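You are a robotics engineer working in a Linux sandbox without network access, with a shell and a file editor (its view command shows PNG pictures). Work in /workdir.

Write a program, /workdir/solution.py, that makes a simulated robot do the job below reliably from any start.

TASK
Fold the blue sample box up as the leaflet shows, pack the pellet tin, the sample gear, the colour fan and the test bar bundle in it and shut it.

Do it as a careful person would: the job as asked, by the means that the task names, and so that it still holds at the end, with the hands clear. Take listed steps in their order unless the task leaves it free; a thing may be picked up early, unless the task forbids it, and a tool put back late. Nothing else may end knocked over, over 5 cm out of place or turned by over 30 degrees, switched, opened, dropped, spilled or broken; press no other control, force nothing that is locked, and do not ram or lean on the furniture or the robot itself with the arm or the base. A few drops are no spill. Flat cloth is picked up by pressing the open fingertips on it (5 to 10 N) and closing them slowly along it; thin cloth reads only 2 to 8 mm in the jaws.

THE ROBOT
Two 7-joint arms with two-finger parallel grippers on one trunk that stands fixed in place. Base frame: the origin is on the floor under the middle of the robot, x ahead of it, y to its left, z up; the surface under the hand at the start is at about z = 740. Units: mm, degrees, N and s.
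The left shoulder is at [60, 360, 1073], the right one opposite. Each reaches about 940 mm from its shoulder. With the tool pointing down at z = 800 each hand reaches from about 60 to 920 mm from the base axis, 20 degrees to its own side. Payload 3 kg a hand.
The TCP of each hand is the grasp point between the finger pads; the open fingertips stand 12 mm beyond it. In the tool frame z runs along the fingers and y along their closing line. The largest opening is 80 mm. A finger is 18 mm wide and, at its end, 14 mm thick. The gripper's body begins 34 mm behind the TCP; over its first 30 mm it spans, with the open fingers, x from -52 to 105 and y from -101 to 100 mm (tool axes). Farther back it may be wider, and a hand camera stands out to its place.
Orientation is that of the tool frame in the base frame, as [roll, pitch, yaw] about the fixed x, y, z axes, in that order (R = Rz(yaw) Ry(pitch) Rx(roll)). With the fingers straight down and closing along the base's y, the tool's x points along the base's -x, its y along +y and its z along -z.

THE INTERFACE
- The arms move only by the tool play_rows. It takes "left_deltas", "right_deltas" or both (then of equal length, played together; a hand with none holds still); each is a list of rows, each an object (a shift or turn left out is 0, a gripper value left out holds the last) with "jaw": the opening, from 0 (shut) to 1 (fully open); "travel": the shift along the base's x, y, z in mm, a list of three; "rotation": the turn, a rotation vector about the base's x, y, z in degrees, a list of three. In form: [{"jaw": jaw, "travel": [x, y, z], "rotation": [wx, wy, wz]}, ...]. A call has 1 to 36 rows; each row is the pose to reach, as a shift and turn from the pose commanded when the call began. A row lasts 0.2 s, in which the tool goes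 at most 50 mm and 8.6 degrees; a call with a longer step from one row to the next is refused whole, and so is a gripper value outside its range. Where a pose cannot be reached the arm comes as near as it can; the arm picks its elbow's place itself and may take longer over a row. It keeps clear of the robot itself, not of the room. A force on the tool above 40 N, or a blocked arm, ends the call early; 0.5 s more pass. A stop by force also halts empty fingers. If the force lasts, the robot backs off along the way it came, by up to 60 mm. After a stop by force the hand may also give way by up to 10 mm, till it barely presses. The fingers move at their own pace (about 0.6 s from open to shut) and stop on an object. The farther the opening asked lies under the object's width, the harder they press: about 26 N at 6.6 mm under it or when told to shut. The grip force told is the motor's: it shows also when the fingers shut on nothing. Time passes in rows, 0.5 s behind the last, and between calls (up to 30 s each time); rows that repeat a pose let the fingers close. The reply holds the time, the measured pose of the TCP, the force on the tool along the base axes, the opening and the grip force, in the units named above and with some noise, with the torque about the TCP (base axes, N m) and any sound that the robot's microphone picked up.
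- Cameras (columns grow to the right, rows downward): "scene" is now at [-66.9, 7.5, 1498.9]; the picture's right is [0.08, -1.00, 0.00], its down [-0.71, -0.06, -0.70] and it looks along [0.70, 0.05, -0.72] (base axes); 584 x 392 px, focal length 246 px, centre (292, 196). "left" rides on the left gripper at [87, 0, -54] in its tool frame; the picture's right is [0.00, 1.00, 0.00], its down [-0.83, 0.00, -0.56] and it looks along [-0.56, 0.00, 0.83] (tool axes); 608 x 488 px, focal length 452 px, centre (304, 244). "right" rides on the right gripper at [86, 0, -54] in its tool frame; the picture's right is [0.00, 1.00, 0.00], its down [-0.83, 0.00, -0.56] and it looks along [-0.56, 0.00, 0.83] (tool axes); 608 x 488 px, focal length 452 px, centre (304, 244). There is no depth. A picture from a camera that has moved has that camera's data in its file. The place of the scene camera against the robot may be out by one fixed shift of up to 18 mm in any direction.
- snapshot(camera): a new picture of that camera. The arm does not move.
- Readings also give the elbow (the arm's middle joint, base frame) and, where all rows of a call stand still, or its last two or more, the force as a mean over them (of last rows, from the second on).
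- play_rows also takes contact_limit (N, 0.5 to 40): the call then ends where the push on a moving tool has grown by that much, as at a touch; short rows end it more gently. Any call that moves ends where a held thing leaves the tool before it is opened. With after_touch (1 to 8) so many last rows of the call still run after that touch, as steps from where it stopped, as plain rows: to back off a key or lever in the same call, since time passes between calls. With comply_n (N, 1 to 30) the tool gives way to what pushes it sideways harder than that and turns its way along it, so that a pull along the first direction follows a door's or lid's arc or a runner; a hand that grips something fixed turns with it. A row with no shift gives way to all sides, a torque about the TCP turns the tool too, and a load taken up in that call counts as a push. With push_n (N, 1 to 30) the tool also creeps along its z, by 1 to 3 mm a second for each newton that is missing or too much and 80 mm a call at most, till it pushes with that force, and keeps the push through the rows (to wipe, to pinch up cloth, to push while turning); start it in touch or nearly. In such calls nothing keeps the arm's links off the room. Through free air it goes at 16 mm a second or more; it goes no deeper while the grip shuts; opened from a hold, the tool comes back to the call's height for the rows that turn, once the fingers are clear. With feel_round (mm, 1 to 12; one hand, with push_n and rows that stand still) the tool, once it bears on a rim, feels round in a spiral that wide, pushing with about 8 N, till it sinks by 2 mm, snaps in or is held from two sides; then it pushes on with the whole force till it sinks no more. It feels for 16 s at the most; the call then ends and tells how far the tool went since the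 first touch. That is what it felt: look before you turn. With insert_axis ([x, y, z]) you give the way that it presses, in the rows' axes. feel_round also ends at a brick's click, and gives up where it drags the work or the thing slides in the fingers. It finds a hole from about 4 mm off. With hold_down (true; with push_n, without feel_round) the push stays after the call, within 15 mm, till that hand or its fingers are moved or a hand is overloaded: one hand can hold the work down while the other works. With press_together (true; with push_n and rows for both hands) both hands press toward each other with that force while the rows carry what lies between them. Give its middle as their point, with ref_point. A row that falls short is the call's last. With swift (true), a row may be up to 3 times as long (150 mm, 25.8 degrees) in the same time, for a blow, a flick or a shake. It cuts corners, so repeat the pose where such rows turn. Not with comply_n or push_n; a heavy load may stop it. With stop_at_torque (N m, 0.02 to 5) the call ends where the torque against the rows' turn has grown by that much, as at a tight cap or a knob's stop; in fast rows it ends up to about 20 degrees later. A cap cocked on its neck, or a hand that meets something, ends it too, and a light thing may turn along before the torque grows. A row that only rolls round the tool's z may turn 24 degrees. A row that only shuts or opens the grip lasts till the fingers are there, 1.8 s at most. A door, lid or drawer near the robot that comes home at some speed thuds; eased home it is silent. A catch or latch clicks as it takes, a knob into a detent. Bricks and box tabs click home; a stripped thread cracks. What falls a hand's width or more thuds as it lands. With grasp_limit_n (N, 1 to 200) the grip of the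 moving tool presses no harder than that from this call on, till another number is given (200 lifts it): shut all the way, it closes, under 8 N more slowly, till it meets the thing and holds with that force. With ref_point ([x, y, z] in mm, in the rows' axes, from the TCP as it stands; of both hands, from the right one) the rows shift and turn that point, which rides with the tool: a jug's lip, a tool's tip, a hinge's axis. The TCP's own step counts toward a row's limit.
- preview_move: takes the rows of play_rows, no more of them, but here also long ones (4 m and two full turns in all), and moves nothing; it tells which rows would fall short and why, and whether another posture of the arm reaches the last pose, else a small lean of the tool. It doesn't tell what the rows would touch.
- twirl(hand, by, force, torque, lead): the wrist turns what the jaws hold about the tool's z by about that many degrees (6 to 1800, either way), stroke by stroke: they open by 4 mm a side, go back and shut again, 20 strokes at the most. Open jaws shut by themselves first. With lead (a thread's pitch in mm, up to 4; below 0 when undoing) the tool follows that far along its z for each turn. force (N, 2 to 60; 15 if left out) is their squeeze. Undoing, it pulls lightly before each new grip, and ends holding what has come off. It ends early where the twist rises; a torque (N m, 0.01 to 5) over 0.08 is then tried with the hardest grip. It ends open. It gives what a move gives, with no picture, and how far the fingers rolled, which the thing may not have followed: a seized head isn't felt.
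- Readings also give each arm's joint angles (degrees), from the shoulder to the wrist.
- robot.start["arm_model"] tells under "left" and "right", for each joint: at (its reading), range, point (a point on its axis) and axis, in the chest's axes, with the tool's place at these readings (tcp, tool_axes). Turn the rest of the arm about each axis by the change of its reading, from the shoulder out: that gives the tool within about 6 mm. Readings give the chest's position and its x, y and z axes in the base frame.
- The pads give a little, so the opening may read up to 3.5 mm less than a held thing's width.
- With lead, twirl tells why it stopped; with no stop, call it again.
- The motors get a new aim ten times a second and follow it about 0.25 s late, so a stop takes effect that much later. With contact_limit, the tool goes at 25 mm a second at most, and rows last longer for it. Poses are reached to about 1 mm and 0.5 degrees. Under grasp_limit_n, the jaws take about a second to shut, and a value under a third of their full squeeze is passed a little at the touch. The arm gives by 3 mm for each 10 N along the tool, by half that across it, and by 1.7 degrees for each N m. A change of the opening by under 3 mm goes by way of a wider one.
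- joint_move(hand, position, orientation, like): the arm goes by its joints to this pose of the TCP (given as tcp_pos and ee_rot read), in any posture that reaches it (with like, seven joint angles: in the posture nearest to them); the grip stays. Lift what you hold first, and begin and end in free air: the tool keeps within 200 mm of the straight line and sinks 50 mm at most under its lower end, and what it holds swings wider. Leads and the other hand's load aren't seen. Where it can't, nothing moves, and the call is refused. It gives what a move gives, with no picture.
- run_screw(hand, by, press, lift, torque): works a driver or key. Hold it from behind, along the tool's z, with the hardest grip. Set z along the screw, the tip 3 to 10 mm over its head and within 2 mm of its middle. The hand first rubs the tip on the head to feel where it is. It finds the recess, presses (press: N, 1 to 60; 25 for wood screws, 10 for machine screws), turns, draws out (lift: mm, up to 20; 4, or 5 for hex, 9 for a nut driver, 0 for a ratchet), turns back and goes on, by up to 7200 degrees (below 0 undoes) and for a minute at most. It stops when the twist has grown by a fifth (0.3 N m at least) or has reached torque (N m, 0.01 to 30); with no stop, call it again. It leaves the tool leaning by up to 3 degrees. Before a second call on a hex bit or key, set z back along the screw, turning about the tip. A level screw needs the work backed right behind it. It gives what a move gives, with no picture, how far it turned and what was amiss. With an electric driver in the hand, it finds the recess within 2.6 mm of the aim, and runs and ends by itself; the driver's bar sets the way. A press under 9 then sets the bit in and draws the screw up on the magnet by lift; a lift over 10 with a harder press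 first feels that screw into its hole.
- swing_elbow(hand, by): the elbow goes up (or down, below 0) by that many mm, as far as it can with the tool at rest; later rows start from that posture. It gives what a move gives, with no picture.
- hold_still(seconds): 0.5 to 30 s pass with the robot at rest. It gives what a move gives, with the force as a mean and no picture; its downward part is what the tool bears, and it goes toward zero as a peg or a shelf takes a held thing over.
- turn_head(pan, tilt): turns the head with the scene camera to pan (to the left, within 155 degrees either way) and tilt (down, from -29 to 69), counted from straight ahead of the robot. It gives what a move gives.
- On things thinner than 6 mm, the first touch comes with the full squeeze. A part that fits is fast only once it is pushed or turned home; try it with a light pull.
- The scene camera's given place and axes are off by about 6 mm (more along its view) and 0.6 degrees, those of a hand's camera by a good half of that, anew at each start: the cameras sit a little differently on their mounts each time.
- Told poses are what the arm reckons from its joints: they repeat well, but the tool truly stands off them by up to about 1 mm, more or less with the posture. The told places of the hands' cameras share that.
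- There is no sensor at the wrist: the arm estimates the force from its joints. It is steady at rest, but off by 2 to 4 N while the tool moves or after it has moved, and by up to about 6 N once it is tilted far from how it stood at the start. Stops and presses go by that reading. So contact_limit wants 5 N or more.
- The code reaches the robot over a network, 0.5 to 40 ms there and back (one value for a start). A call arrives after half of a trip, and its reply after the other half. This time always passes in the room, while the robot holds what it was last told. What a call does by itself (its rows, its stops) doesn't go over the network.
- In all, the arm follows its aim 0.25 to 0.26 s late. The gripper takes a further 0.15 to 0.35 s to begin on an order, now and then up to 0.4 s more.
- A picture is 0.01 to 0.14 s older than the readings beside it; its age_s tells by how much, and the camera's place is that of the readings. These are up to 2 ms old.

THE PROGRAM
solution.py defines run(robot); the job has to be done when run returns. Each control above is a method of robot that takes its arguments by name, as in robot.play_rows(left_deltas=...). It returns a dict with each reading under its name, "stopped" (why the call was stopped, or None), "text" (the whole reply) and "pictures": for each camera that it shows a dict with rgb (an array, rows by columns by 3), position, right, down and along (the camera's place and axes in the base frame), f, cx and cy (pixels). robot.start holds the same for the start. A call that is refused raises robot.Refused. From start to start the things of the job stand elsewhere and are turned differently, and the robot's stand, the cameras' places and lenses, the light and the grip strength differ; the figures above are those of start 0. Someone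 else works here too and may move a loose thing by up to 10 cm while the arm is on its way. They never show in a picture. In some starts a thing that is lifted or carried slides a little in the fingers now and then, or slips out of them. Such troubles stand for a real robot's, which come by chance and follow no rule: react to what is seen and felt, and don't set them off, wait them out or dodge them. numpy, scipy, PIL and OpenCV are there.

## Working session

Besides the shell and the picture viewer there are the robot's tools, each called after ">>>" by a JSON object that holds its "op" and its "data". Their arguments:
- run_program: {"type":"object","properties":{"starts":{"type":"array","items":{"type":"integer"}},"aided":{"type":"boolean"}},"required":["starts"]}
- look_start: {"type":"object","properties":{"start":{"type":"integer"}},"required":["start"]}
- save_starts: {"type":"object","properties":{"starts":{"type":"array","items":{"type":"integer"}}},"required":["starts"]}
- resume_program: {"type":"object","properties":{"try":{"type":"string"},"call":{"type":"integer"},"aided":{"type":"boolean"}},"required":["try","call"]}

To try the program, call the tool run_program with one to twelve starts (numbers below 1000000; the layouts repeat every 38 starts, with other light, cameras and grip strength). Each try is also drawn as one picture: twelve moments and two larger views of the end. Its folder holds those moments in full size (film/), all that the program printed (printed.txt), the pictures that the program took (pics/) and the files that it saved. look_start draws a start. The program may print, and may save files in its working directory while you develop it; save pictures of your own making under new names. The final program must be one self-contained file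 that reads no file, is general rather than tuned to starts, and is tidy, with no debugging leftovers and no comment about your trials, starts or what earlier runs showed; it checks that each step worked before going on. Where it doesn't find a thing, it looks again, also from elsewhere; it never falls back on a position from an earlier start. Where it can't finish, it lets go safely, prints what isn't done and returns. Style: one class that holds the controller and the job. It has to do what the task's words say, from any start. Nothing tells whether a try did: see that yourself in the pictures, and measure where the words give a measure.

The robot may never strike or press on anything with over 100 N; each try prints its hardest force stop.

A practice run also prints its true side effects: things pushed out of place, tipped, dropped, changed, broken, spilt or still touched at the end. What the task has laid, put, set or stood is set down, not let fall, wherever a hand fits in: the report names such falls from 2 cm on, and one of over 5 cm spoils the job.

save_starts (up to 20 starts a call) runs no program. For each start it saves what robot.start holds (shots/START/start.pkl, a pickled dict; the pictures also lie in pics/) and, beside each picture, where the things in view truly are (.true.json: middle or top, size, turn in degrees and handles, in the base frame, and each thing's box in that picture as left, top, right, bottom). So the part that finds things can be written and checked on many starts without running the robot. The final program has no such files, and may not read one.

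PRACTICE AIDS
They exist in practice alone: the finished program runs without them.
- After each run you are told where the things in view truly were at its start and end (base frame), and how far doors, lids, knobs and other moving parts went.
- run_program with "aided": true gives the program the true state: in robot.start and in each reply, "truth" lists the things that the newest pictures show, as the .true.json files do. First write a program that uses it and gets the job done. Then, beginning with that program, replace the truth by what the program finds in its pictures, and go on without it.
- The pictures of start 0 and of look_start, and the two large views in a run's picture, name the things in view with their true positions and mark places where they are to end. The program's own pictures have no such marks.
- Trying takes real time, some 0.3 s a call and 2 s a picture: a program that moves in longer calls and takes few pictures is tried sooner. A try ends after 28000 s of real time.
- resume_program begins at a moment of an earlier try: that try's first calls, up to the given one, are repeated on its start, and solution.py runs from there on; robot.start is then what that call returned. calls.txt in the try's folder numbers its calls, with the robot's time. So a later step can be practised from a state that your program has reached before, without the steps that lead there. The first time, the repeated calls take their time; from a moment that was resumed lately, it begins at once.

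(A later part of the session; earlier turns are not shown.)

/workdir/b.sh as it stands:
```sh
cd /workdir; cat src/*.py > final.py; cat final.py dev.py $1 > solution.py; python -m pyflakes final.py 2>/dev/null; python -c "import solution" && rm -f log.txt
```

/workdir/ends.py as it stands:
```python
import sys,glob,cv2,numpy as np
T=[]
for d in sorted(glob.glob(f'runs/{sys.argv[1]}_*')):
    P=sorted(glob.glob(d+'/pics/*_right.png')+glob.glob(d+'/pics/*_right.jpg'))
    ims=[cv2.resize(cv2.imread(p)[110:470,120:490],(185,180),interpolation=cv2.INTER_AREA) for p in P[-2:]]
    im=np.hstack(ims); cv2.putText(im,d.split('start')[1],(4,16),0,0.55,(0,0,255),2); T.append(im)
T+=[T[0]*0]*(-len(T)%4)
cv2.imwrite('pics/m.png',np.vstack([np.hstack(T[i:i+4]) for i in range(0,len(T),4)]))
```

>>> {"op": "run_program", "data": {"starts": [127,128,129,131,132,151,162,135,136,137,139,140]}}

```text
start 127: the program ran to its end; ended at 909 s after 411 calls; force stops 1, the hardest at 40 N; side effects: none; picture: runs/089_start127/film.png
truly, at the start (base frame, mm): blue sample box middle [609.0, 19.0, 741.0], turned 31.0 degrees; pellet tin middle [525.0, -381.0, 749.0], turned -41.0 degrees; blue sample box inside top [608.0, 20.0, 743.0], turned 31.0 degrees; sample gear middle [740.0, -362.0, 748.0], turned 49.0 degrees; colour fan middle [589.0, 464.0, 748.0], turned -166.0 degrees; test bar bundle middle [612.0, 362.0, 748.0], turned -153.0 degrees; blue sample box right lid wing middle [587.0, 265.0, 741.0], turned to 0.0 degrees (shut 90.0, open 0.0); blue sample box lid middle [497.0, 207.0, 741.0], turned to 0.0 degrees (shut 90.0, open 0.0); blue sample box lid flap middle [444.0, 295.0, 741.0], turned to 0.0 degrees (shut 90.0, open 0.0); blue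 sample box left front ear middle [565.0, -138.0, 741.0], turned to -0.0 degrees (shut 90.0, open 0.0); blue sample box right back ear middle [652.0, 175.0, 741.0], turned to 0.0 degrees (shut 90.0, open 0.0); blue sample box back wall middle [551.0, 115.0, 741.0], turned to -0.0 degrees (shut 90.0, open 0.0); blue sample box left lid wing middle [403.0, 156.0, 741.0], turned to 0.0 degrees (shut 90.0, open 0.0); blue sample box inner wall middle [695.0, -127.0, 741.0], turned to 0.0 degrees (shut 90.0, open 0.0); blue sample box wall top middle [681.0, -103.0, 741.0], turned to -0.0 degrees (shut 90.0, open 0.0); blue sample box front wall middle [666.0, -78.0, 741.0], turned to -0.0 degrees (shut 90.0, open 0.0)
truly, at the end (base frame, mm): 
truly, parts that move: blue sample box right lid wing turns from 90 (shut) to 0 (open) degrees: 0 at the start, -0.1 to 161.8 on the way, 96.1 at the end; blue sample box lid turns from 90 (shut) to 0 (open) degrees: 0 at the start, -2.5 to 94.4 on the way, 94.4 at the end; blue sample box lid flap turns from 90 (shut) to 0 (open) degrees: 0 at the start, -0.4 to 103.6 on the way, 85.3 at the end; blue sample box left front ear turns from 90 (shut) to 0 (open) degrees: -0 at the start, -53.5 to 156.8 on the way, 89.6 at the end; blue sample box right back ear turns from 90 (shut) to 0 (open) degrees: 0 at the start, -55 to 158.7 on the way, 92.2 at the end; blue sample box back wall turns from 90 (shut) to 0 (open) degrees: -0 at the start, -1.3 to 90.6 on the way, 87.9 at the end; blue sample box left lid wing turns from 90 (shut) to 0 (open) degrees: 0 at the start, -0.1 to 159.6 on the way, 94.9 at the end; blue sample box inner wall turns from 90 (shut) to 0 (open) degrees: 0 at the start, 0 to 109.2 on the way, 91.1 at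 the end
Interrupted: stopped in row 11 (left hand): the force on the tool passed its limit at 40 N (the readings are from after the stop); the commanded pose is now the measured one
Interrupted: stopped in row 9 (right hand): the held thing left the tool; the commanded pose is now the measured one
The box is folded, packed and shut.

start 128: the program ran to its end; ended at 848 s after 383 calls; force stops 0; side effects: none; picture: runs/089_start128/film.png
truly, at the start (base frame, mm): blue sample box middle [561.0, 29.0, 741.0], turned 16.0 degrees; pellet tin middle [517.0, -250.0, 749.0], turned -165.0 degrees; blue sample box inside top [561.0, 31.0, 743.0], turned 16.0 degrees; sample gear middle [679.0, -344.0, 748.0], turned 34.0 degrees; colour fan middle [806.0, 263.0, 748.0], turned 31.0 degrees; test bar bundle middle [708.0, 330.0, 748.0], turned 22.0 degrees; blue sample box lid middle [500.0, 240.0, 741.0], turned to 0.0 degrees (shut 90.0, open 0.0); blue sample box back wall middle [530.0, 137.0, 741.0], turned to -0.0 degrees (shut 90.0, open 0.0); blue sample box right lid wing middle [602.0, 273.0, 741.0], turned to 0.0 degrees (shut 90.0, open 0.0); blue sample box right back ear middle [642.0, 169.0, 741.0], turned to 0.0 degrees (shut 90.0, open 0.0); blue sample box inner wall middle [608.0, -134.0, 741.0], turned to 0.0 degrees (shut 90.0, open 0.0); blue sample box wall top middle [600.0, -106.0, 741.0], turned to -0.0 degrees (shut 90.0, open 0.0); blue sample box left front ear middle [480.0, -111.0, 741.0], turned to -0.0 degrees (shut 90.0, open 0.0); blue sample box front wall middle [592.0, -79.0, 741.0], turned to -0.0 degrees (shut 90.0, open 0.0); blue sample box left lid wing middle [397.0, 213.0, 741.0], turned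 to 0.0 degrees (shut 90.0, open 0.0); blue sample box lid flap middle [472.0, 338.0, 741.0], turned to 0.0 degrees (shut 90.0, open 0.0)
truly, at the end (base frame, mm): blue sample box middle [560.0, 12.0, 741.0], turned 2.0 degrees
truly, parts that move: blue sample box lid turns from 90 (shut) to 0 (open) degrees: 0 at the start, -2.5 to 94.6 on the way, 94.6 at the end; blue sample box back wall turns from 90 (shut) to 0 (open) degrees: -0 at the start, -1 to 90.6 on the way, 87.7 at the end; blue sample box right lid wing turns from 90 (shut) to 0 (open) degrees: 0 at the start, -0.1 to 161.4 on the way, 95.8 at the end; blue sample box right back ear turns from 90 (shut) to 0 (open) degrees: 0 at the start, -54.5 to 159.3 on the way, 89.5 at the end; blue sample box inner wall turns from 90 (shut) to 0 (open) degrees: 0 at the start, 0 to 110.1 on the way, 91.8 at the end; blue sample box wall top turns from 90 (shut) to 0 (open) degrees: -0 at the start, -0.1 to 98.9 on the way, 87.4 at the end; blue sample box left front ear turns from 90 (shut) to 0 (open) degrees: -0 at the start, -53.2 to 154.4 on the way, 89.6 at the end; blue sample box front wall turns from 90 (shut) to 0 (open) degrees: -0 at the start, -0 to 90.5 on the way, 89.4 at the end
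The box is folded, packed and shut.

start 129: the program ran to its end; ended at 861 s after 388 calls; force stops 0; side effects: none; picture: runs/089_start129/film.png
truly, at the start (base frame, mm): blue sample box middle [615.0, 31.0, 741.0], turned 10.0 degrees; pellet tin middle [620.0, -359.0, 749.0], turned -129.0 degrees; blue sample box inside top [615.0, 33.0, 743.0], turned 10.0 degrees; sample gear middle [423.0, -176.0, 748.0], turned 40.0 degrees; colour fan middle [458.0, 485.0, 748.0], turned 161.0 degrees; test bar bundle middle [678.0, 521.0, 748.0], turned 92.0 degrees; blue sample box inner wall middle [644.0, -136.0, 741.0], turned to -0.0 degrees (shut 90.0, open 0.0); blue sample box wall top middle [639.0, -108.0, 741.0], turned to -0.0 degrees (shut 90.0, open 0.0); blue sample box left lid wing middle [473.0, 233.0, 741.0], turned to 0.0 degrees (shut 90.0, open 0.0); blue sample box lid flap middle [562.0, 348.0, 741.0], turned to 0.0 degrees (shut 90.0, open 0.0); blue sample box front wall middle [634.0, -80.0, 741.0], turned to -0.0 degrees (shut 90.0, open 0.0); blue sample box lid middle [579.0, 247.0, 741.0], turned to 0.0 degrees (shut 90.0, open 0.0); blue sample box left front ear middle [519.0, -99.0, 741.0], turned to -0.0 degrees (shut 90.0, open 0.0); blue sample box right front ear middle [750.0, -60.0, 741.0], turned to -0.0 degrees (shut 90.0, open 0.0); blue sample box left back ear middle [482.0, 122.0, 741.0], turned to 0.0 degrees (shut 90.0, open 0.0); blue sample box back wall middle [597.0, 142.0, 741.0], turned to -0.0 degrees (shut 90.0, open 0.0)
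truly, at the end (base frame, mm): blue sample box middle [556.0, 15.0, 741.0], turned 2.0 degrees
truly, parts that move: blue sample box inner wall turns from 90 (shut) to 0 (open) degrees: -0 at the start, -0 to 108.7 on the way, 90.6 at the end; blue sample box wall top turns from 90 (shut) to 0 (open) degrees: -0 at the start, -0.1 to 99.1 on the way, 88.6 at the end; blue sample box left lid wing turns from 90 (shut) to 0 (open) degrees: 0 at the start, 0 to 161.3 on the way, 95.9 at the end; blue sample box lid flap turns from 90 (shut) to 0 (open) degrees: 0 at the start, -0.5 to 103.4 on the way, 85.2 at the end; blue sample box front wall turns from 90 (shut) to 0 (open) degrees: -0 at the start, -0 to 90.5 on the way, 89.4 at the end; blue sample box lid turns from 90 (shut) to 0 (open) degrees: 0 at the start, -2.5 to 94.6 on the way, 94.6 at the end; blue sample box left front ear turns from 90 (shut) to 0 (open) degrees: -0 at the start, -52.3 to 156.5 on the way, 89.6 at the end; blue sample box right front ear turns from 90 (shut) to 0 (open) degrees: -0 at the start, -55.9 to 157.3 on the way, 89.6 at the end
The box is folded, packed and shut.

start 131: the program ran to its end; ended at 884 s after 408 calls; force stops 0; side effects: none; picture: runs/089_start131/film.png
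truly, at the start (base frame, mm): blue sample box middle [689.0, 29.0, 741.0], turned -13.0 degrees; pellet tin middle [516.0, -339.0, 749.0], turned -31.0 degrees; blue sample box inside top [689.0, 31.0, 743.0], turned -13.0 degrees; sample gear middle [594.0, -274.0, 748.0], turned 9.0 degrees; colour fan middle [512.0, 365.0, 748.0], turned -27.0 degrees; test bar bundle middle [658.0, 430.0, 748.0], turned -164.0 degrees; blue sample box left lid wing middle [636.0, 270.0, 741.0], turned to 0.0 degrees (shut 90.0, open 0.0); blue sample box left back ear middle [601.0, 165.0, 741.0], turned to 0.0 degrees (shut 90.0, open 0.0); blue sample box inner wall middle [650.0, -136.0, 741.0], turned to -0.0 degrees (shut 90.0, open 0.0); blue sample box wall top middle [656.0, -108.0, 741.0], turned to -0.0 degrees (shut 90.0, open 0.0); blue sample box left front ear middle [549.0, -54.0, 741.0], turned to -0.0 degrees (shut 90.0, open 0.0); blue sample box lid middle [739.0, 242.0, 741.0], turned to 0.0 degrees (shut 90.0, open 0.0); blue sample box front wall middle [663.0, -80.0, 741.0], turned to -0.0 degrees (shut 90.0, open 0.0); blue sample box back wall middle [715.0, 138.0, 741.0], turned to -0.0 degrees (shut 90.0, open 0.0); blue sample box lid flap middle [763.0, 342.0, 741.0], turned to 0.0 degrees (shut 90.0, open 0.0); blue sample box left side middle [575.0, 56.0, 741.0], turned to 0.0 degrees (shut 90.0, open 0.0)
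truly, at the end (base frame, mm): blue sample box middle [561.0, 11.0, 741.0], turned 0.0 degrees; blue sample box inside top [561.0, 13.0, 743.0], turned 0.0 degrees
truly, parts that move: blue sample box left lid wing turns from 90 (shut) to 0 (open) degrees: 0 at the start, -0.1 to 162.5 on the way, 96.6 at the end; blue sample box left back ear turns from 90 (shut) to 0 (open) degrees: 0 at the start, -57.5 to 158.4 on the way, 89.7 at the end; blue sample box inner wall turns from 90 (shut) to 0 (open) degrees: -0 at the start, -0 to 109.2 on the way, 91.7 at the end; blue sample box wall top turns from 90 (shut) to 0 (open) degrees: -0 at the start, -0.1 to 99.8 on the way, 87.5 at the end; blue sample box left front ear turns from 90 (shut) to 0 (open) degrees: -0 at the start, -52.9 to 155.6 on the way, 89.6 at the end; blue sample box lid turns from 90 (shut) to 0 (open) degrees: 0 at the start, -2.5 to 94.6 on the way, 94.6 at the end; blue sample box front wall turns from 90 (shut) to 0 (open) degrees: -0 at the start, -0.1 to 90.5 on the way, 89.4 at the end; blue sample box back wall turns from 90 (shut) to 0 (open) degrees: -0 at the start, -1.1 to 90.6 on the way, 87.7 at the end
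The box is folded, packed and shut.

start 132: the program ran to its end; ended at 919 s after 431 calls; force stops 0; side effects: none; picture: runs/089_start132/film.png
truly, at the start (base frame, mm): blue sample box middle [701.0, 100.0, 741.0], turned 13.0 degrees; pellet tin middle [540.0, -201.0, 749.0], turned 74.0 degrees; blue sample box inside top [701.0, 102.0, 743.0], turned 13.0 degrees; sample gear middle [705.0, -178.0, 748.0], turned -145.0 degrees; colour fan middle [824.0, 447.0, 748.0], turned -68.0 degrees; test bar bundle middle [634.0, 512.0, 748.0], turned 49.0 degrees; blue sample box left front ear middle [612.0, -35.0, 741.0], turned to -0.0 degrees (shut 90.0, open 0.0); blue sample box left side middle [587.0, 75.0, 741.0], turned to 0.0 degrees (shut 90.0, open 0.0); blue sample box wall top middle [732.0, -38.0, 741.0], turned to -0.0 degrees (shut 90.0, open 0.0); blue sample box inner wall middle [738.0, -65.0, 741.0], turned to -0.0 degrees (shut 90.0, open 0.0); blue sample box front wall middle [726.0, -10.0, 741.0], turned to -0.0 degrees (shut 90.0, open 0.0); blue sample box left back ear middle [563.0, 184.0, 741.0], turned to 0.0 degrees (shut 90.0, open 0.0); blue sample box right front ear middle [840.0, 16.0, 741.0], turned to -0.0 degrees (shut 90.0, open 0.0); blue sample box back wall middle [677.0, 210.0, 741.0], turned to -0.0 degrees (shut 90.0, open 0.0); blue sample box right side middle [816.0, 126.0, 741.0], turned to 0.0 degrees (shut 90.0, open 0.0)
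truly, at the end (base frame, mm): blue sample box middle [599.0, 13.0, 741.0], turned 2.0 degrees
truly, parts that move: blue sample box left front ear turns from 90 (shut) to 0 (open) degrees: -0 at the start, -52.6 to 155.2 on the way, 89.6 at the end; blue sample box left side turns from 90 (shut) to 0 (open) degrees: 0 at the start, -0.2 to 154.1 on the way, 89.7 at the end; blue sample box wall top turns from 90 (shut) to 0 (open) degrees: -0 at the start, -0.1 to 98.5 on the way, 88 at the end; blue sample box inner wall turns from 90 (shut) to 0 (open) degrees: -0 at the start, -0 to 110.6 on the way, 91.2 at the end; blue sample box front wall turns from 90 (shut) to 0 (open) degrees: -0 at the start, -0 to 90.5 on the way, 89.4 at the end; blue sample box left back ear turns from 90 (shut) to 0 (open) degrees: 0 at the start, -56.9 to 157.5 on the way, 89.6 at the end; blue sample box right front ear turns from 90 (shut) to 0 (open) degrees: -0 at the start, -56.1 to 157.3 on the way, 89.6 at the end; blue sample box back wall turns from 90 (shut) to 0 (open) degrees: -0 at the start, -0.8 to 90.6 on the way, 87.7 at the end
The box is folded, packed and shut.

start 151: the program ran to its end; ended at 883 s after 403 calls; force stops 0; side effects: none; picture: runs/089_start151/film.png
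truly, at the start (base frame, mm): blue sample box middle [625.0, -54.0, 741.0], turned 162.0 degrees; pellet tin middle [603.0, -493.0, 749.0], turned 17.0 degrees; blue sample box inside top [625.0, -56.0, 743.0], turned 162.0 degrees; sample gear middle [713.0, -422.0, 748.0], turned 20.0 degrees; colour fan middle [509.0, 266.0, 748.0], turned -90.0 degrees; test bar bundle middle [694.0, 308.0, 748.0], turned 171.0 degrees; blue sample box lid middle [558.0, -263.0, 741.0], turned to 0.0 degrees (shut 90.0, open 0.0); blue sample box right lid wing middle [455.0, -234.0, 741.0], turned to 0.0 degrees (shut 90.0, open 0.0); blue sample box lid flap middle [527.0, -361.0, 741.0], turned to 0.0 degrees (shut 90.0, open 0.0); blue sample box back wall middle [591.0, -161.0, 741.0], turned to 0.0 degrees (shut 90.0, open 0.0); blue sample box right back ear middle [480.0, -125.0, 741.0], turned to 0.0 degrees (shut 90.0, open 0.0); blue sample box left lid wing middle [659.0, -299.0, 741.0], turned to 0.0 degrees (shut 90.0, open 0.0); blue sample box inner wall middle [677.0, 107.0, 741.0], turned to 0.0 degrees (shut 90.0, open 0.0); blue sample box left back ear middle [702.0, -196.0, 741.0], turned to 0.0 degrees (shut 90.0, open 0.0); blue sample box wall top middle [668.0, 80.0, 741.0], turned to -0.0 degrees (shut 90.0, open 0.0); blue sample box right front ear middle [548.0, 88.0, 741.0], turned to -0.0 degrees (shut 90.0, open 0.0)
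truly, at the end (base frame, mm): 
truly, parts that move: blue sample box lid turns from 90 (shut) to 0 (open) degrees: 0 at the start, -2.5 to 94.6 on the way, 94.6 at the end; blue sample box right lid wing turns from 90 (shut) to 0 (open) degrees: 0 at the start, -0.2 to 164.1 on the way, 97.6 at the end; blue sample box lid flap turns from 90 (shut) to 0 (open) degrees: 0 at the start, -0.1 to 103.9 on the way, 85.1 at the end; blue sample box back wall turns from 90 (shut) to 0 (open) degrees: 0 at the start, -0.9 to 90.6 on the way, 87.7 at the end; blue sample box right back ear turns from 90 (shut) to 0 (open) degrees: 0 at the start, -58 to 158.7 on the way, 89.6 at the end; blue sample box left lid wing turns from 90 (shut) to 0 (open) degrees: 0 at the start, 0 to 162.1 on the way, 96.4 at the end; blue sample box inner wall turns from 90 (shut) to 0 (open) degrees: 0 at the start, 0 to 111.2 on the way, 90.4 at the end; blue sample box left back ear turns from 90 (shut) to 0 (open) degrees: 0 at the start, -55.1 to 161 on the way, 89.5 at the end
The box is folded, packed and shut.

start 162: the program ran to its end; ended at 925 s after 419 calls; force stops 1, the hardest at 40 N; side effects: none; picture: runs/089_start162/film.png
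truly, at the start (base frame, mm): blue sample box middle [583.0, 98.0, 741.0], turned -14.0 degrees; pellet tin middle [485.0, -325.0, 749.0], turned 6.0 degrees; blue sample box inside top [583.0, 100.0, 743.0], turned -14.0 degrees; sample gear middle [624.0, -180.0, 748.0], turned -3.0 degrees; colour fan middle [647.0, 529.0, 748.0], turned 80.0 degrees; test bar bundle middle [457.0, 423.0, 748.0], turned 100.0 degrees; blue sample box left lid wing middle [534.0, 340.0, 741.0], turned to 0.0 degrees (shut 90.0, open 0.0); blue sample box lid middle [637.0, 311.0, 741.0], turned to 0.0 degrees (shut 90.0, open 0.0); blue sample box lid flap middle [662.0, 410.0, 741.0], turned to 0.0 degrees (shut 90.0, open 0.0); blue sample box left back ear middle [497.0, 236.0, 741.0], turned to 0.0 degrees (shut 90.0, open 0.0); blue sample box back wall middle [610.0, 207.0, 741.0], turned to -0.0 degrees (shut 90.0, open 0.0); blue sample box right lid wing middle [741.0, 288.0, 741.0], turned to 0.0 degrees (shut 90.0, open 0.0); blue sample box left front ear middle [442.0, 18.0, 741.0], turned to -0.0 degrees (shut 90.0, open 0.0); blue sample box inner wall middle [541.0, -66.0, 741.0], turned to -0.0 degrees (shut 90.0, open 0.0); blue sample box right back ear middle [724.0, 178.0, 741.0], turned to 0.0 degrees (shut 90.0, open 0.0); blue sample box wall top middle [548.0, -38.0, 741.0], turned to -0.0 degrees (shut 90.0, open 0.0)
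truly, at the end (base frame, mm): 
truly, parts that move: blue sample box left lid wing turns from 90 (shut) to 0 (open) degrees: 0 at the start, -0.1 to 162 on the way, 96.4 at the end; blue sample box lid turns from 90 (shut) to 0 (open) degrees: 0 at the start, -2.5 to 94.6 on the way, 94.6 at the end; blue sample box lid flap turns from 90 (shut) to 0 (open) degrees: 0 at the start, -0.9 to 103.8 on the way, 85.1 at the end; blue sample box left back ear turns from 90 (shut) to 0 (open) degrees: 0 at the start, -58.5 to 155.9 on the way, 89.7 at the end; blue sample box back wall turns from 90 (shut) to 0 (open) degrees: -0 at the start, -0.8 to 90.5 on the way, 87.7 at the end; blue sample box right lid wing turns from 90 (shut) to 0 (open) degrees: 0 at the start, 0 to 161.7 on the way, 96.2 at the end; blue sample box left front ear turns from 90 (shut) to 0 (open) degrees: -0 at the start, -52.7 to 158.9 on the way, 89.6 at the end; blue sample box inner wall turns from 90 (shut) to 0 (open) degrees: -0 at the start, -1.6 to 109.7 on the way, 90.5 at the end
Interrupted: stopped in row 9 (right hand): the force on the tool passed its limit at 40 N (the readings are from after the stop); the commanded pose is now the measured one
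The box is folded, packed and shut.

start 135: the program ran to its end; ended at 1017 s after 471 calls; force stops 1, the hardest at 45 N; side effects: none; picture: runs/089_start135/film.png
truly, at the start (base frame, mm): blue sample box middle [562.0, -94.0, 741.0], turned 28.0 degrees; pellet tin middle [476.0, -402.0, 749.0], turned -136.0 degrees; blue sample box inside top [561.0, -93.0, 743.0], turned 28.0 degrees; sample gear middle [480.0, -319.0, 748.0], turned 135.0 degrees; colour fan middle [503.0, 292.0, 748.0], turned -116.0 degrees; test bar bundle middle [513.0, 375.0, 748.0], turned -163.0 degrees; blue sample box left front ear middle [510.0, -248.0, 741.0], turned to -0.0 degrees (shut 90.0, open 0.0); blue sample box front wall middle [614.0, -194.0, 741.0], turned to -0.0 degrees (shut 90.0, open 0.0); blue sample box wall top middle [627.0, -220.0, 741.0], turned to -0.0 degrees (shut 90.0, open 0.0); blue sample box left side middle [458.0, -149.0, 741.0], turned to 0.0 degrees (shut 90.0, open 0.0); blue sample box inner wall middle [640.0, -245.0, 741.0], turned to 0.0 degrees (shut 90.0, open 0.0); blue sample box right lid wing middle [553.0, 152.0, 741.0], turned to 0.0 degrees (shut 90.0, open 0.0); blue sample box lid middle [460.0, 100.0, 741.0], turned to 0.0 degrees (shut 90.0, open 0.0); blue sample box right front ear middle [717.0, -140.0, 741.0], turned to -0.0 degrees (shut 90.0, open 0.0); blue sample box left back ear middle [406.0, -50.0, 741.0], turned to 0.0 degrees (shut 90.0, open 0.0); blue sample box back wall middle [510.0, 5.0, 741.0], turned to -0.0 degrees (shut 90.0, open 0.0)
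truly, at the end (base frame, mm): blue sample box middle [513.0, 2.0, 741.0], turned 1.0 degrees; blue sample box inside top [513.0, 4.0, 743.0], turned 1.0 degrees
truly, parts that move: blue sample box left front ear turns from 90 (shut) to 0 (open) degrees: -0 at the start, -52.8 to 156.6 on the way, 89.6 at the end; blue sample box front wall turns from 90 (shut) to 0 (open) degrees: -0 at the start, -0 to 91.7 on the way, 89.4 at the end; blue sample box wall top turns from 90 (shut) to 0 (open) degrees: -0 at the start, -0.1 to 95.8 on the way, 90.2 at the end; blue sample box left side turns from 90 (shut) to 0 (open) degrees: 0 at the start, 0 to 154.4 on the way, 89.7 at the end; blue sample box inner wall turns from 90 (shut) to 0 (open) degrees: 0 at the start, -1.5 to 111.7 on the way, 89 at the end; blue sample box right lid wing turns from 90 (shut) to 0 (open) degrees: 0 at the start, 0 to 162.2 on the way, 96.4 at the end; blue sample box lid turns from 90 (shut) to 0 (open) degrees: 0 at the start, -2.6 to 94.6 on the way, 94.6 at the end; blue sample box right front ear turns from 90 (shut) to 0 (open) degrees: -0 at the start, -55.1 to 154.8 on the way, 89.6 at the end
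Interrupted: stopped in row 30 (left hand): the held thing left the tool; the commanded pose is now the measured one
Interrupted: stopped in row 1 (left hand): the force on the tool passed its limit at 45 N (the readings are from after the stop); the commanded pose is now the measured one
The box is folded, packed and shut.

start 136: the program ran to its end; ended at 885 s after 410 calls; force stops 0; side effects: none; picture: runs/089_start136/film.png
truly, at the start (base frame, mm): blue sample box middle [660.0, -38.0, 741.0], turned 18.0 degrees; pellet tin middle [724.0, -386.0, 749.0], turned 72.0 degrees; blue sample box inside top [660.0, -36.0, 743.0], turned 18.0 degrees; sample gear middle [584.0, -265.0, 748.0], turned 88.0 degrees; colour fan middle [566.0, 418.0, 748.0], turned -72.0 degrees; test bar bundle middle [701.0, 374.0, 748.0], turned -100.0 degrees; blue sample box left front ear middle [583.0, -181.0, 741.0], turned to -0.0 degrees (shut 90.0, open 0.0); blue sample box lid flap middle [562.0, 269.0, 741.0], turned to 0.0 degrees (shut 90.0, open 0.0); blue sample box left lid wing middle [491.0, 142.0, 741.0], turned to 0.0 degrees (shut 90.0, open 0.0); blue sample box lid middle [593.0, 171.0, 741.0], turned to 0.0 degrees (shut 90.0, open 0.0); blue sample box wall top middle [703.0, -172.0, 741.0], turned to -0.0 degrees (shut 90.0, open 0.0); blue sample box inner wall middle [712.0, -199.0, 741.0], turned to 0.0 degrees (shut 90.0, open 0.0); blue sample box front wall middle [694.0, -145.0, 741.0], turned to -0.0 degrees (shut 90.0, open 0.0); blue sample box left side middle [549.0, -74.0, 741.0], turned to 0.0 degrees (shut 90.0, open 0.0); blue sample box right lid wing middle [694.0, 207.0, 741.0], turned to 0.0 degrees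 (shut 90.0, open 0.0); blue sample box left back ear middle [515.0, 33.0, 741.0], turned to 0.0 degrees (shut 90.0, open 0.0)
truly, at the end (base frame, mm): blue sample box middle [594.0, 7.0, 741.0], turned 3.0 degrees
truly, parts that move: blue sample box left front ear turns from 90 (shut) to 0 (open) degrees: -0 at the start, -52.3 to 155.3 on the way, 89.6 at the end; blue sample box lid flap turns from 90 (shut) to 0 (open) degrees: 0 at the start, -0.3 to 102.7 on the way, 85.1 at the end; blue sample box left lid wing turns from 90 (shut) to 0 (open) degrees: 0 at the start, -0.7 to 161.2 on the way, 95.9 at the end; blue sample box lid turns from 90 (shut) to 0 (open) degrees: 0 at the start, -2.5 to 94.6 on the way, 94.6 at the end; blue sample box wall top turns from 90 (shut) to 0 (open) degrees: -0 at the start, -0.1 to 99.1 on the way, 89 at the end; blue sample box inner wall turns from 90 (shut) to 0 (open) degrees: 0 at the start, 0 to 109.2 on the way, 90.3 at the end; blue sample box front wall turns from 90 (shut) to 0 (open) degrees: -0 at the start, -0 to 90.5 on the way, 89.4 at the end; blue sample box left side turns from 90 (shut) to 0 (open) degrees: 0 at the start, -0.3 to 154.3 on the way, 89.7 at the end
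The box is folded, packed and shut.

start 137: the program ran to its end; ended at 960 s after 444 calls; force stops 0; side effects: none; picture: runs/089_start137/film.png
truly, at the start (base frame, mm): blue sample box middle [596.0, 138.0, 741.0], turned 7.0 degrees; pellet tin middle [504.0, -243.0, 749.0], turned -1.0 degrees; blue sample box inside top [596.0, 140.0, 743.0], turned 7.0 degrees; sample gear middle [716.0, -205.0, 748.0], turned -106.0 degrees; colour fan middle [804.0, 591.0, 748.0], turned -162.0 degrees; test bar bundle middle [651.0, 560.0, 748.0], turned 101.0 degrees; blue sample box left front ear middle [493.0, 13.0, 741.0], turned to -0.0 degrees (shut 90.0, open 0.0); blue sample box inner wall middle [616.0, -30.0, 741.0], turned to -0.0 degrees (shut 90.0, open 0.0); blue sample box wall top middle [613.0, -2.0, 741.0], turned to -0.0 degrees (shut 90.0, open 0.0); blue sample box front wall middle [610.0, 27.0, 741.0], turned to -0.0 degrees (shut 90.0, open 0.0); blue sample box left side middle [480.0, 125.0, 741.0], turned to 0.0 degrees (shut 90.0, open 0.0); blue sample box lid middle [570.0, 356.0, 741.0], turned to 0.0 degrees (shut 90.0, open 0.0); blue sample box left lid wing middle [464.0, 347.0, 741.0], turned to 0.0 degrees (shut 90.0, open 0.0); blue sample box lid flap middle [558.0, 458.0, 741.0], turned to 0.0 degrees (shut 90.0, open 0.0); blue sample box back wall middle [583.0, 250.0, 741.0], turned to -0.0 degrees (shut 90.0, open 0.0); blue sample box right lid wing middle [676.0, 372.0, 741.0], turned to 0.0 degrees (shut 90.0, open 0.0)
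truly, at the end (base frame, mm): 
truly, parts that move: blue sample box left front ear turns from 90 (shut) to 0 (open) degrees: -0 at the start, -52.4 to 154.2 on the way, 89.6 at the end; blue sample box inner wall turns from 90 (shut) to 0 (open) degrees: -0 at the start, -1.5 to 109.6 on the way, 89.8 at the end; blue sample box wall top turns from 90 (shut) to 0 (open) degrees: -0 at the start, -0.1 to 97.6 on the way, 89.4 at the end; blue sample box front wall turns from 90 (shut) to 0 (open) degrees: -0 at the start, -0.1 to 91.1 on the way, 89.4 at the end; blue sample box left side turns from 90 (shut) to 0 (open) degrees: 0 at the start, 0 to 154.4 on the way, 89.7 at the end; blue sample box lid turns from 90 (shut) to 0 (open) degrees: 0 at the start, -2.5 to 94.6 on the way, 94.6 at the end; blue sample box left lid wing turns from 90 (shut) to 0 (open) degrees: 0 at the start, 0 to 162.3 on the way, 96.4 at the end; blue sample box lid flap turns from 90 (shut) to 0 (open) degrees: 0 at the start, -0.5 to 102.6 on the way, 85.1 at the end
Interrupted: stopped in row 14 (left hand): the held thing left the tool; the commanded pose is now the measured one
The box is folded, packed and shut.

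start 139: the program ran to its end; ended at 1007 s after 463 calls; force stops 0; side effects: none; picture: runs/089_start139/film.png
truly, at the start (base frame, mm): blue sample box middle [531.0, -58.0, 741.0], turned -29.0 degrees; pellet tin middle [569.0, -288.0, 749.0], turned -72.0 degrees; blue sample box inside top [532.0, -57.0, 743.0], turned -29.0 degrees; sample gear middle [646.0, -298.0, 748.0], turned -151.0 degrees; colour fan middle [463.0, 223.0, 748.0], turned 140.0 degrees; test bar bundle middle [515.0, 314.0, 748.0], turned -144.0 degrees; blue sample box left lid wing middle [547.0, 188.0, 741.0], turned to 0.0 degrees (shut 90.0, open 0.0); blue sample box right front ear middle [578.0, -214.0, 741.0], turned to -0.0 degrees (shut 90.0, open 0.0); blue sample box left back ear middle [484.0, 96.0, 741.0], turned to 0.0 degrees (shut 90.0, open 0.0); blue sample box lid middle [639.0, 133.0, 741.0], turned to 0.0 degrees (shut 90.0, open 0.0); blue sample box lid flap middle [689.0, 222.0, 741.0], turned to 0.0 degrees (shut 90.0, open 0.0); blue sample box right side middle [634.0, -116.0, 741.0], turned to 0.0 degrees (shut 90.0, open 0.0); blue sample box wall top middle [462.0, -181.0, 741.0], turned to -0.0 degrees (shut 90.0, open 0.0); blue sample box front wall middle [476.0, -156.0, 741.0], turned to -0.0 degrees (shut 90.0, open 0.0); blue sample box inner wall middle [448.0, -206.0, 741.0], turned to -0.0 degrees (shut 90.0, open 0.0); blue sample box back wall middle [586.0, 40.0, 741.0], turned to -0.0 degrees (shut 90.0, open 0.0)
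truly, at the end (base frame, mm): blue sample box middle [508.0, 13.0, 741.0], turned 1.0 degrees
truly, parts that move: blue sample box left lid wing turns from 90 (shut) to 0 (open) degrees: 0 at the start, -0.1 to 161.8 on the way, 95.9 at the end; blue sample box right front ear turns from 90 (shut) to 0 (open) degrees: -0 at the start, -55.9 to 154.4 on the way, 89.6 at the end; blue sample box left back ear turns from 90 (shut) to 0 (open) degrees: 0 at the start, -57.5 to 159.4 on the way, 93 at the end; blue sample box lid turns from 90 (shut) to 0 (open) degrees: 0 at the start, -2.5 to 94.3 on the way, 94.3 at the end; blue sample box lid flap turns from 90 (shut) to 0 (open) degrees: 0 at the start, -0.8 to 103.9 on the way, 85.5 at the end; blue sample box right side turns from 90 (shut) to 0 (open) degrees: 0 at the start, 0 to 153.8 on the way, 90.1 at the end; blue sample box wall top turns from 90 (shut) to 0 (open) degrees: -0 at the start, -0.1 to 97.3 on the way, 88.2 at the end; blue sample box front wall turns from 90 (shut) to 0 (open) degrees: -0 at the start, -0 to 91.1 on the way, 89.4 at the end
The box is folded, packed and shut.

start 140: the program ran to its end; ended at 877 s after 406 calls; force stops 0; side effects: none; picture: runs/089_start140/film.png
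truly, at the start (base frame, mm): blue sample box middle [648.0, -26.0, 741.0], turned -27.0 degrees; pellet tin middle [742.0, -350.0, 749.0], turned 73.0 degrees; blue sample box inside top [649.0, -24.0, 743.0], turned -27.0 degrees; sample gear middle [599.0, -403.0, 748.0], turned 64.0 degrees; colour fan middle [734.0, 434.0, 748.0], turned -105.0 degrees; test bar bundle middle [859.0, 342.0, 748.0], turned -89.0 degrees; blue sample box inner wall middle [571.0, -177.0, 741.0], turned to -0.0 degrees (shut 90.0, open 0.0); blue sample box wall top middle [584.0, -151.0, 741.0], turned to -0.0 degrees (shut 90.0, open 0.0); blue sample box front wall middle [597.0, -126.0, 741.0], turned to -0.0 degrees (shut 90.0, open 0.0); blue sample box left front ear middle [493.0, -73.0, 741.0], turned to -0.0 degrees (shut 90.0, open 0.0); blue sample box left back ear middle [595.0, 127.0, 741.0], turned to 0.0 degrees (shut 90.0, open 0.0); blue sample box left lid wing middle [654.0, 221.0, 741.0], turned to 0.0 degrees (shut 90.0, open 0.0); blue sample box right front ear middle [701.0, -179.0, 741.0], turned to -0.0 degrees (shut 90.0, open 0.0); blue sample box left side middle [544.0, 28.0, 741.0], turned to 0.0 degrees (shut 90.0, open 0.0); blue sample box back wall middle [699.0, 74.0, 741.0], turned to -0.0 degrees (shut 90.0, open 0.0); blue sample box lid middle [748.0, 170.0, 741.0], turned to 0.0 degrees (shut 90.0, open 0.0)
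truly, at the end (base frame, mm): blue sample box middle [602.0, 17.0, 741.0], turned 3.0 degrees
truly, parts that move: blue sample box inner wall turns from 90 (shut) to 0 (open) degrees: -0 at the start, -0 to 109.3 on the way, 92.2 at the end; blue sample box wall top turns from 90 (shut) to 0 (open) degrees: -0 at the start, -0.1 to 97.6 on the way, 86.9 at the end; blue sample box front wall turns from 90 (shut) to 0 (open) degrees: -0 at the start, -0 to 90.5 on the way, 89.4 at the end; blue sample box left front ear turns from 90 (shut) to 0 (open) degrees: -0 at the start, -52.5 to 155.7 on the way, 89.6 at the end; blue sample box left back ear turns from 90 (shut) to 0 (open) degrees: 0 at the start, -56.8 to 157.5 on the way, 89.6 at the end; blue sample box left lid wing turns from 90 (shut) to 0 (open) degrees: 0 at the start, -0.4 to 161.4 on the way, 95.8 at the end; blue sample box right front ear turns from 90 (shut) to 0 (open) degrees: -0 at the start, -56.5 to 158.9 on the way, 89.6 at the end; blue sample box left side turns from 90 (shut) to 0 (open) degrees: 0 at the start, -0.1 to 154.1 on the way, 89.6 at the end
The box is folded, packed and shut.
```

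```bash
cd /workdir && cp final.py final_089.py && python ends.py 089; for s in 127 162 135; do echo == $s; grep -n -i -E "stop|limit" runs/089_start$s/calls.txt | cut -c1-220; done; head -5 runs/089_start127/calls.txt; ls runs/089_start127
```

```text
== 127
== 162
== 135
1 2.7 s play_rows
2 3.8 s turn_head
3 3.9 s snapshot
4 3.9 s snapshot
5 4.0 s snapshot
calls.txt
film
film.png
pics
printed.txt
solution.py
```

View /workdir/pics/m.png

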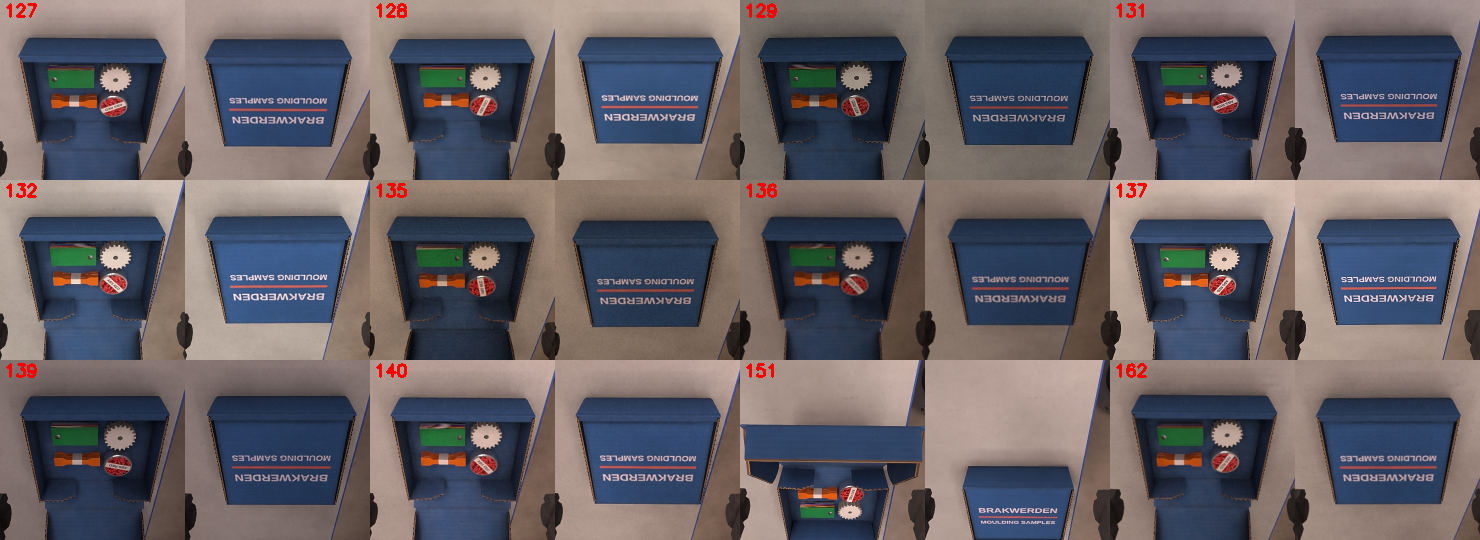

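```bash
cd /workdir && ./b.sh && cat dev.py | head -150
```

```text
import time, traceback, pickle, glob, builtins
np.set_printoptions(precision=1,suppress=True,linewidth=200)
_f=open('log.txt','w')
def print(*a):
    _f.write(' '.join(str(x) for x in a)+'\n'); _f.flush()
SH={'left side':'NS','right side':'FS','left front ear':'NFE','right front ear':'FFE','left back ear':'NBE','right back ear':'FBE','front wall':'FW','wall top':'WT','inner wall':'IW','back wall':'BW','lid':'LID','lid flap':'FL','left lid wing':'NW','right lid wing':'FWi'}
MY={k:k.replace('left','near').replace('right','far').replace('lid ','') for k in SH}
PIV={'left side':(-91.5,0),'right side':(91.5,0),'front wall':(0,-86.5),'back wall':(0,86.5)}
def f1(v): return ','.join(f'{x:.1f}' for x in v)
def f0(v): return ','.join(f'{x:.0f}' for x in v)
HB=np.array([(-9,9,-62,62,0,46)]+BODY,float)
HP=np.concatenate([np.stack(np.meshgrid(*[np.linspace(b[2*i],b[2*i+1],int((b[2*i+1]-b[2*i])/20)+2) for i in range(3)]),-1).reshape(-1,3) for b in HB])
def handgap(a,b):
    if np.linalg.norm(a[0]-b[0])>350: return 99
    W=a[0]+(HP*[1,1,-1]+[0,0,12])@a[1].T
    P=((W-b[0])@b[1]-[0,0,12])*[1,1,-1]
    return np.linalg.norm(np.maximum(np.maximum(HB[None,:,0::2]-P[:,None],P[:,None]-HB[None,:,1::2]),0),axis=2).min()
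class Spy:
    def __init__(s,robot,d): s.r=robot; s.d=d; s.start=robot.start; s.Refused=robot.Refused; s.n=0
    def __getattr__(s,name):
        def call(**k):
            r=getattr(s.r,name)(**k); s.n+=1; d=s.d
            if 'truth' in r:
                d._now={t['name'].replace('blue sample box ',''):t for t in r['truth']}; d._K.update(d._now)
            if name=='snapshot': d._pics[k['camera']]=r['pictures'][k['camera']]
            if name=='joint_move': print('   joint_move',k['hand'],d.reading[k['hand']+'_joint angles'],r[k['hand']+'_joint angles'])
            for l in r['text'].split('\n'):
                if not l.startswith(('t:','left_','right_','chest','head','left joints','right joints','stops so')) and name!='snapshot': print('  >',s.n,l[:170])
            return r
        return call
class Dev(BoxPacker):
    def __init__(s,robot):
        s._K={};s._now={};s._pics={};s._old={};s._kept=[];s._nl=0
        super().__init__(Spy(robot,s))
    def play(s,rows,**k):
        n=max([len(r) for r in rows.values()]+[0])
        g=[handgap(*[rows[h][i] if h in rows else s.aim[h] for h in HANDS]) for i in range(n-1,-1,-3)]
        if g and min(g)<8: print('  !!handgap',round(min(g)))
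        return super().play(rows,**k)
    def tpose(s):
        T=s._now
        if 'blue sample box' not in T: return None
        b=T['blue sample box']; A=[(0,0)];B=[b['centre'][:2]]
        for k,p in PIV.items():
            if k in T: A.append(p);B.append(T[k]['pivot'][:2])
        a=np.radians(b['yaw']);ev=np.array([-np.sin(a),np.cos(a)])
        for k in('lid','lid flap','inner wall','wall top'):
            if k in T:
                for w in('pivot','centre'): B.append(T[k][w][:2]);A.append((0,(np.array(B[-1])-B[0])@ev))
        if len(A)<3: return np.r_[B[0],b['yaw']]
        A=np.array(A,float);B=np.array(B);a0=A-A.mean(0);b0=B-B.mean(0)
        yaw=np.degrees(np.arctan2((a0[:,0]*b0[:,1]-a0[:,1]*b0[:,0]).sum(),(a0*b0).sum()))
        return np.r_[B.mean(0)-turn(z=yaw)[:2,:2]@A.mean(0),yaw]
    def off(s):
        p=s.tpose()
        if p is None: return ''
        t=s._now['blue sample box']['tilt']
        return 'box '+f1([*within([*p[:2],0],s.pose)[:2],p[2]-s.pose[2]])+(f' tilt{t}' if t>1 else '')
    def move(s,ways,*a,**k):
        if not ways: return
        try: return super().move(ways,*a,**k)
        finally:
            ch=[]
            for n,v in SH.items():
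                if n in s._now and abs(s._now[n]['now']-s._old.get(n,0))>1.5: s._old[n]=s._now[n]['now']; ch.append(f"{v}={s._old[n]:.0f}")
            print(f"    {s.robot.n} {s.reading['t']:.0f}s",*[f"{h[0]}[{f1(s.tip(h))}]F[{f0(s.reading[h+'_force']@turn(z=s.pose[2]))}]g{s.reading[h+'_gripper_width']:.0f}" for h in ways],s.off(),*ch)
    def wait(s,t):
        super().wait(t); print('    held',f0(s.reading['left_force']),f0(s.reading['right_force']),*[f"{v}={s._now[n]['now']:.0f}" for n,v in SH.items() if n in s._now and abs(s._now[n]['now'])>2])
    def feel_table(s,*a):
        r=super().feel_table(*a); print('  table',round(r,1)); return r
    def feel_edge(s,*a):
        r=super().feel_edge(*a); print('  edge',round(r,1),s.off()); return r
    def state(s): return pickle.dumps({k:v for k,v in s.__dict__.items() if k not in('robot','reading') and k[0]!='_'})
    def shoot(s,*cams):
        s._pics={}; st=s.state(); r=super().shoot(*cams)
        pickle.dump(dict(pics=s._pics,truth=dict(s._K),tpose=s.tpose(),state=st,changed=s.__dict__.get('_changed'),by=traceback.extract_stack()[-2].name),open(f'shot{s.robot.n:03d}.pkl','wb')); return r
    def look(s,*changed):
        s._changed=changed; t=time.process_time()
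        try: return super().look(*changed)
        finally:
            print(f"LOOK {s.robot.n} {s.reading['t']:.0f}s",*changed,f1(s.pose),s.off(),f'q{s._q:.2f}',*[f"{v}={s.angles[MY[n]]:.0f}"+(f"/{s._K[n]['now']:.0f}" if n in s._K else '') for n,v in SH.items() if abs(s.angles[MY[n]])>1.5 or abs(s._K.get(n,{}).get('now',0))>1.5])
            s._kept.append((s.robot.n,s.reading['t'],np.r_[s.reading['left_tcp_pos'],s.reading['right_tcp_pos']],s.state())); pickle.dump(s._kept,open('state2.pkl','wb'))
    def fit(s,*a,**k):
        r=super().fit(*a,**k); s._q=r.min(); return r
    def survey(s):
        if s.reading['t']>1:
            P=np.r_[s.reading['left_tcp_pos'],s.reading['right_tcp_pos']]
            for f in sorted(glob.glob('/workdir/runs/*/state2.pkl'))[::-1]:
                for n,t,p,st in pickle.load(open(f,'rb'))[::-1]:
                    if abs(t-s.reading['t'])<1.5 and np.abs(p-P).max()<1.0:
                        s.__dict__.update(pickle.loads(st)); s.robot.n=n-3; print('state from',f,t); return s.look()
            raise RuntimeError('no state')
        super().survey(); print('SURVEY',f1(s.pose),s.off(),f'q{s._q:.2f}','table',f0(s.table.ravel()),'leaflet',f0(s.leaflet),'work',f0(s.workplace),*[n[-4:]+f'({f0(p)})' for n,p in s.items.items()],*[f1(m) for m in s.mounts.values()])
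    def item(s,tag,n): print(tag,s.robot.n,n,f0(s.spot(n)[:2]) if n in s.items else None,'true',f0(within(s._K[n]['centre'],s.pose)) if n in s._K else '')
    def pick(s,n):
        r=super().pick(n); s.item(f"PICK {r[0]} g{s.reading[r[0]+'_gripper_width']:.1f} lean{np.degrees(np.arccos(min(1,-r[1][2,2]))):.0f}",n); return r
    def carry(s,h,n,*a):
        try: return super().carry(h,n,*a)
        finally: s.item('PUT',n)
def run(robot):
    try: Dev(robot).work()
    except Exception: print(traceback.format_exc()[-900:])
```

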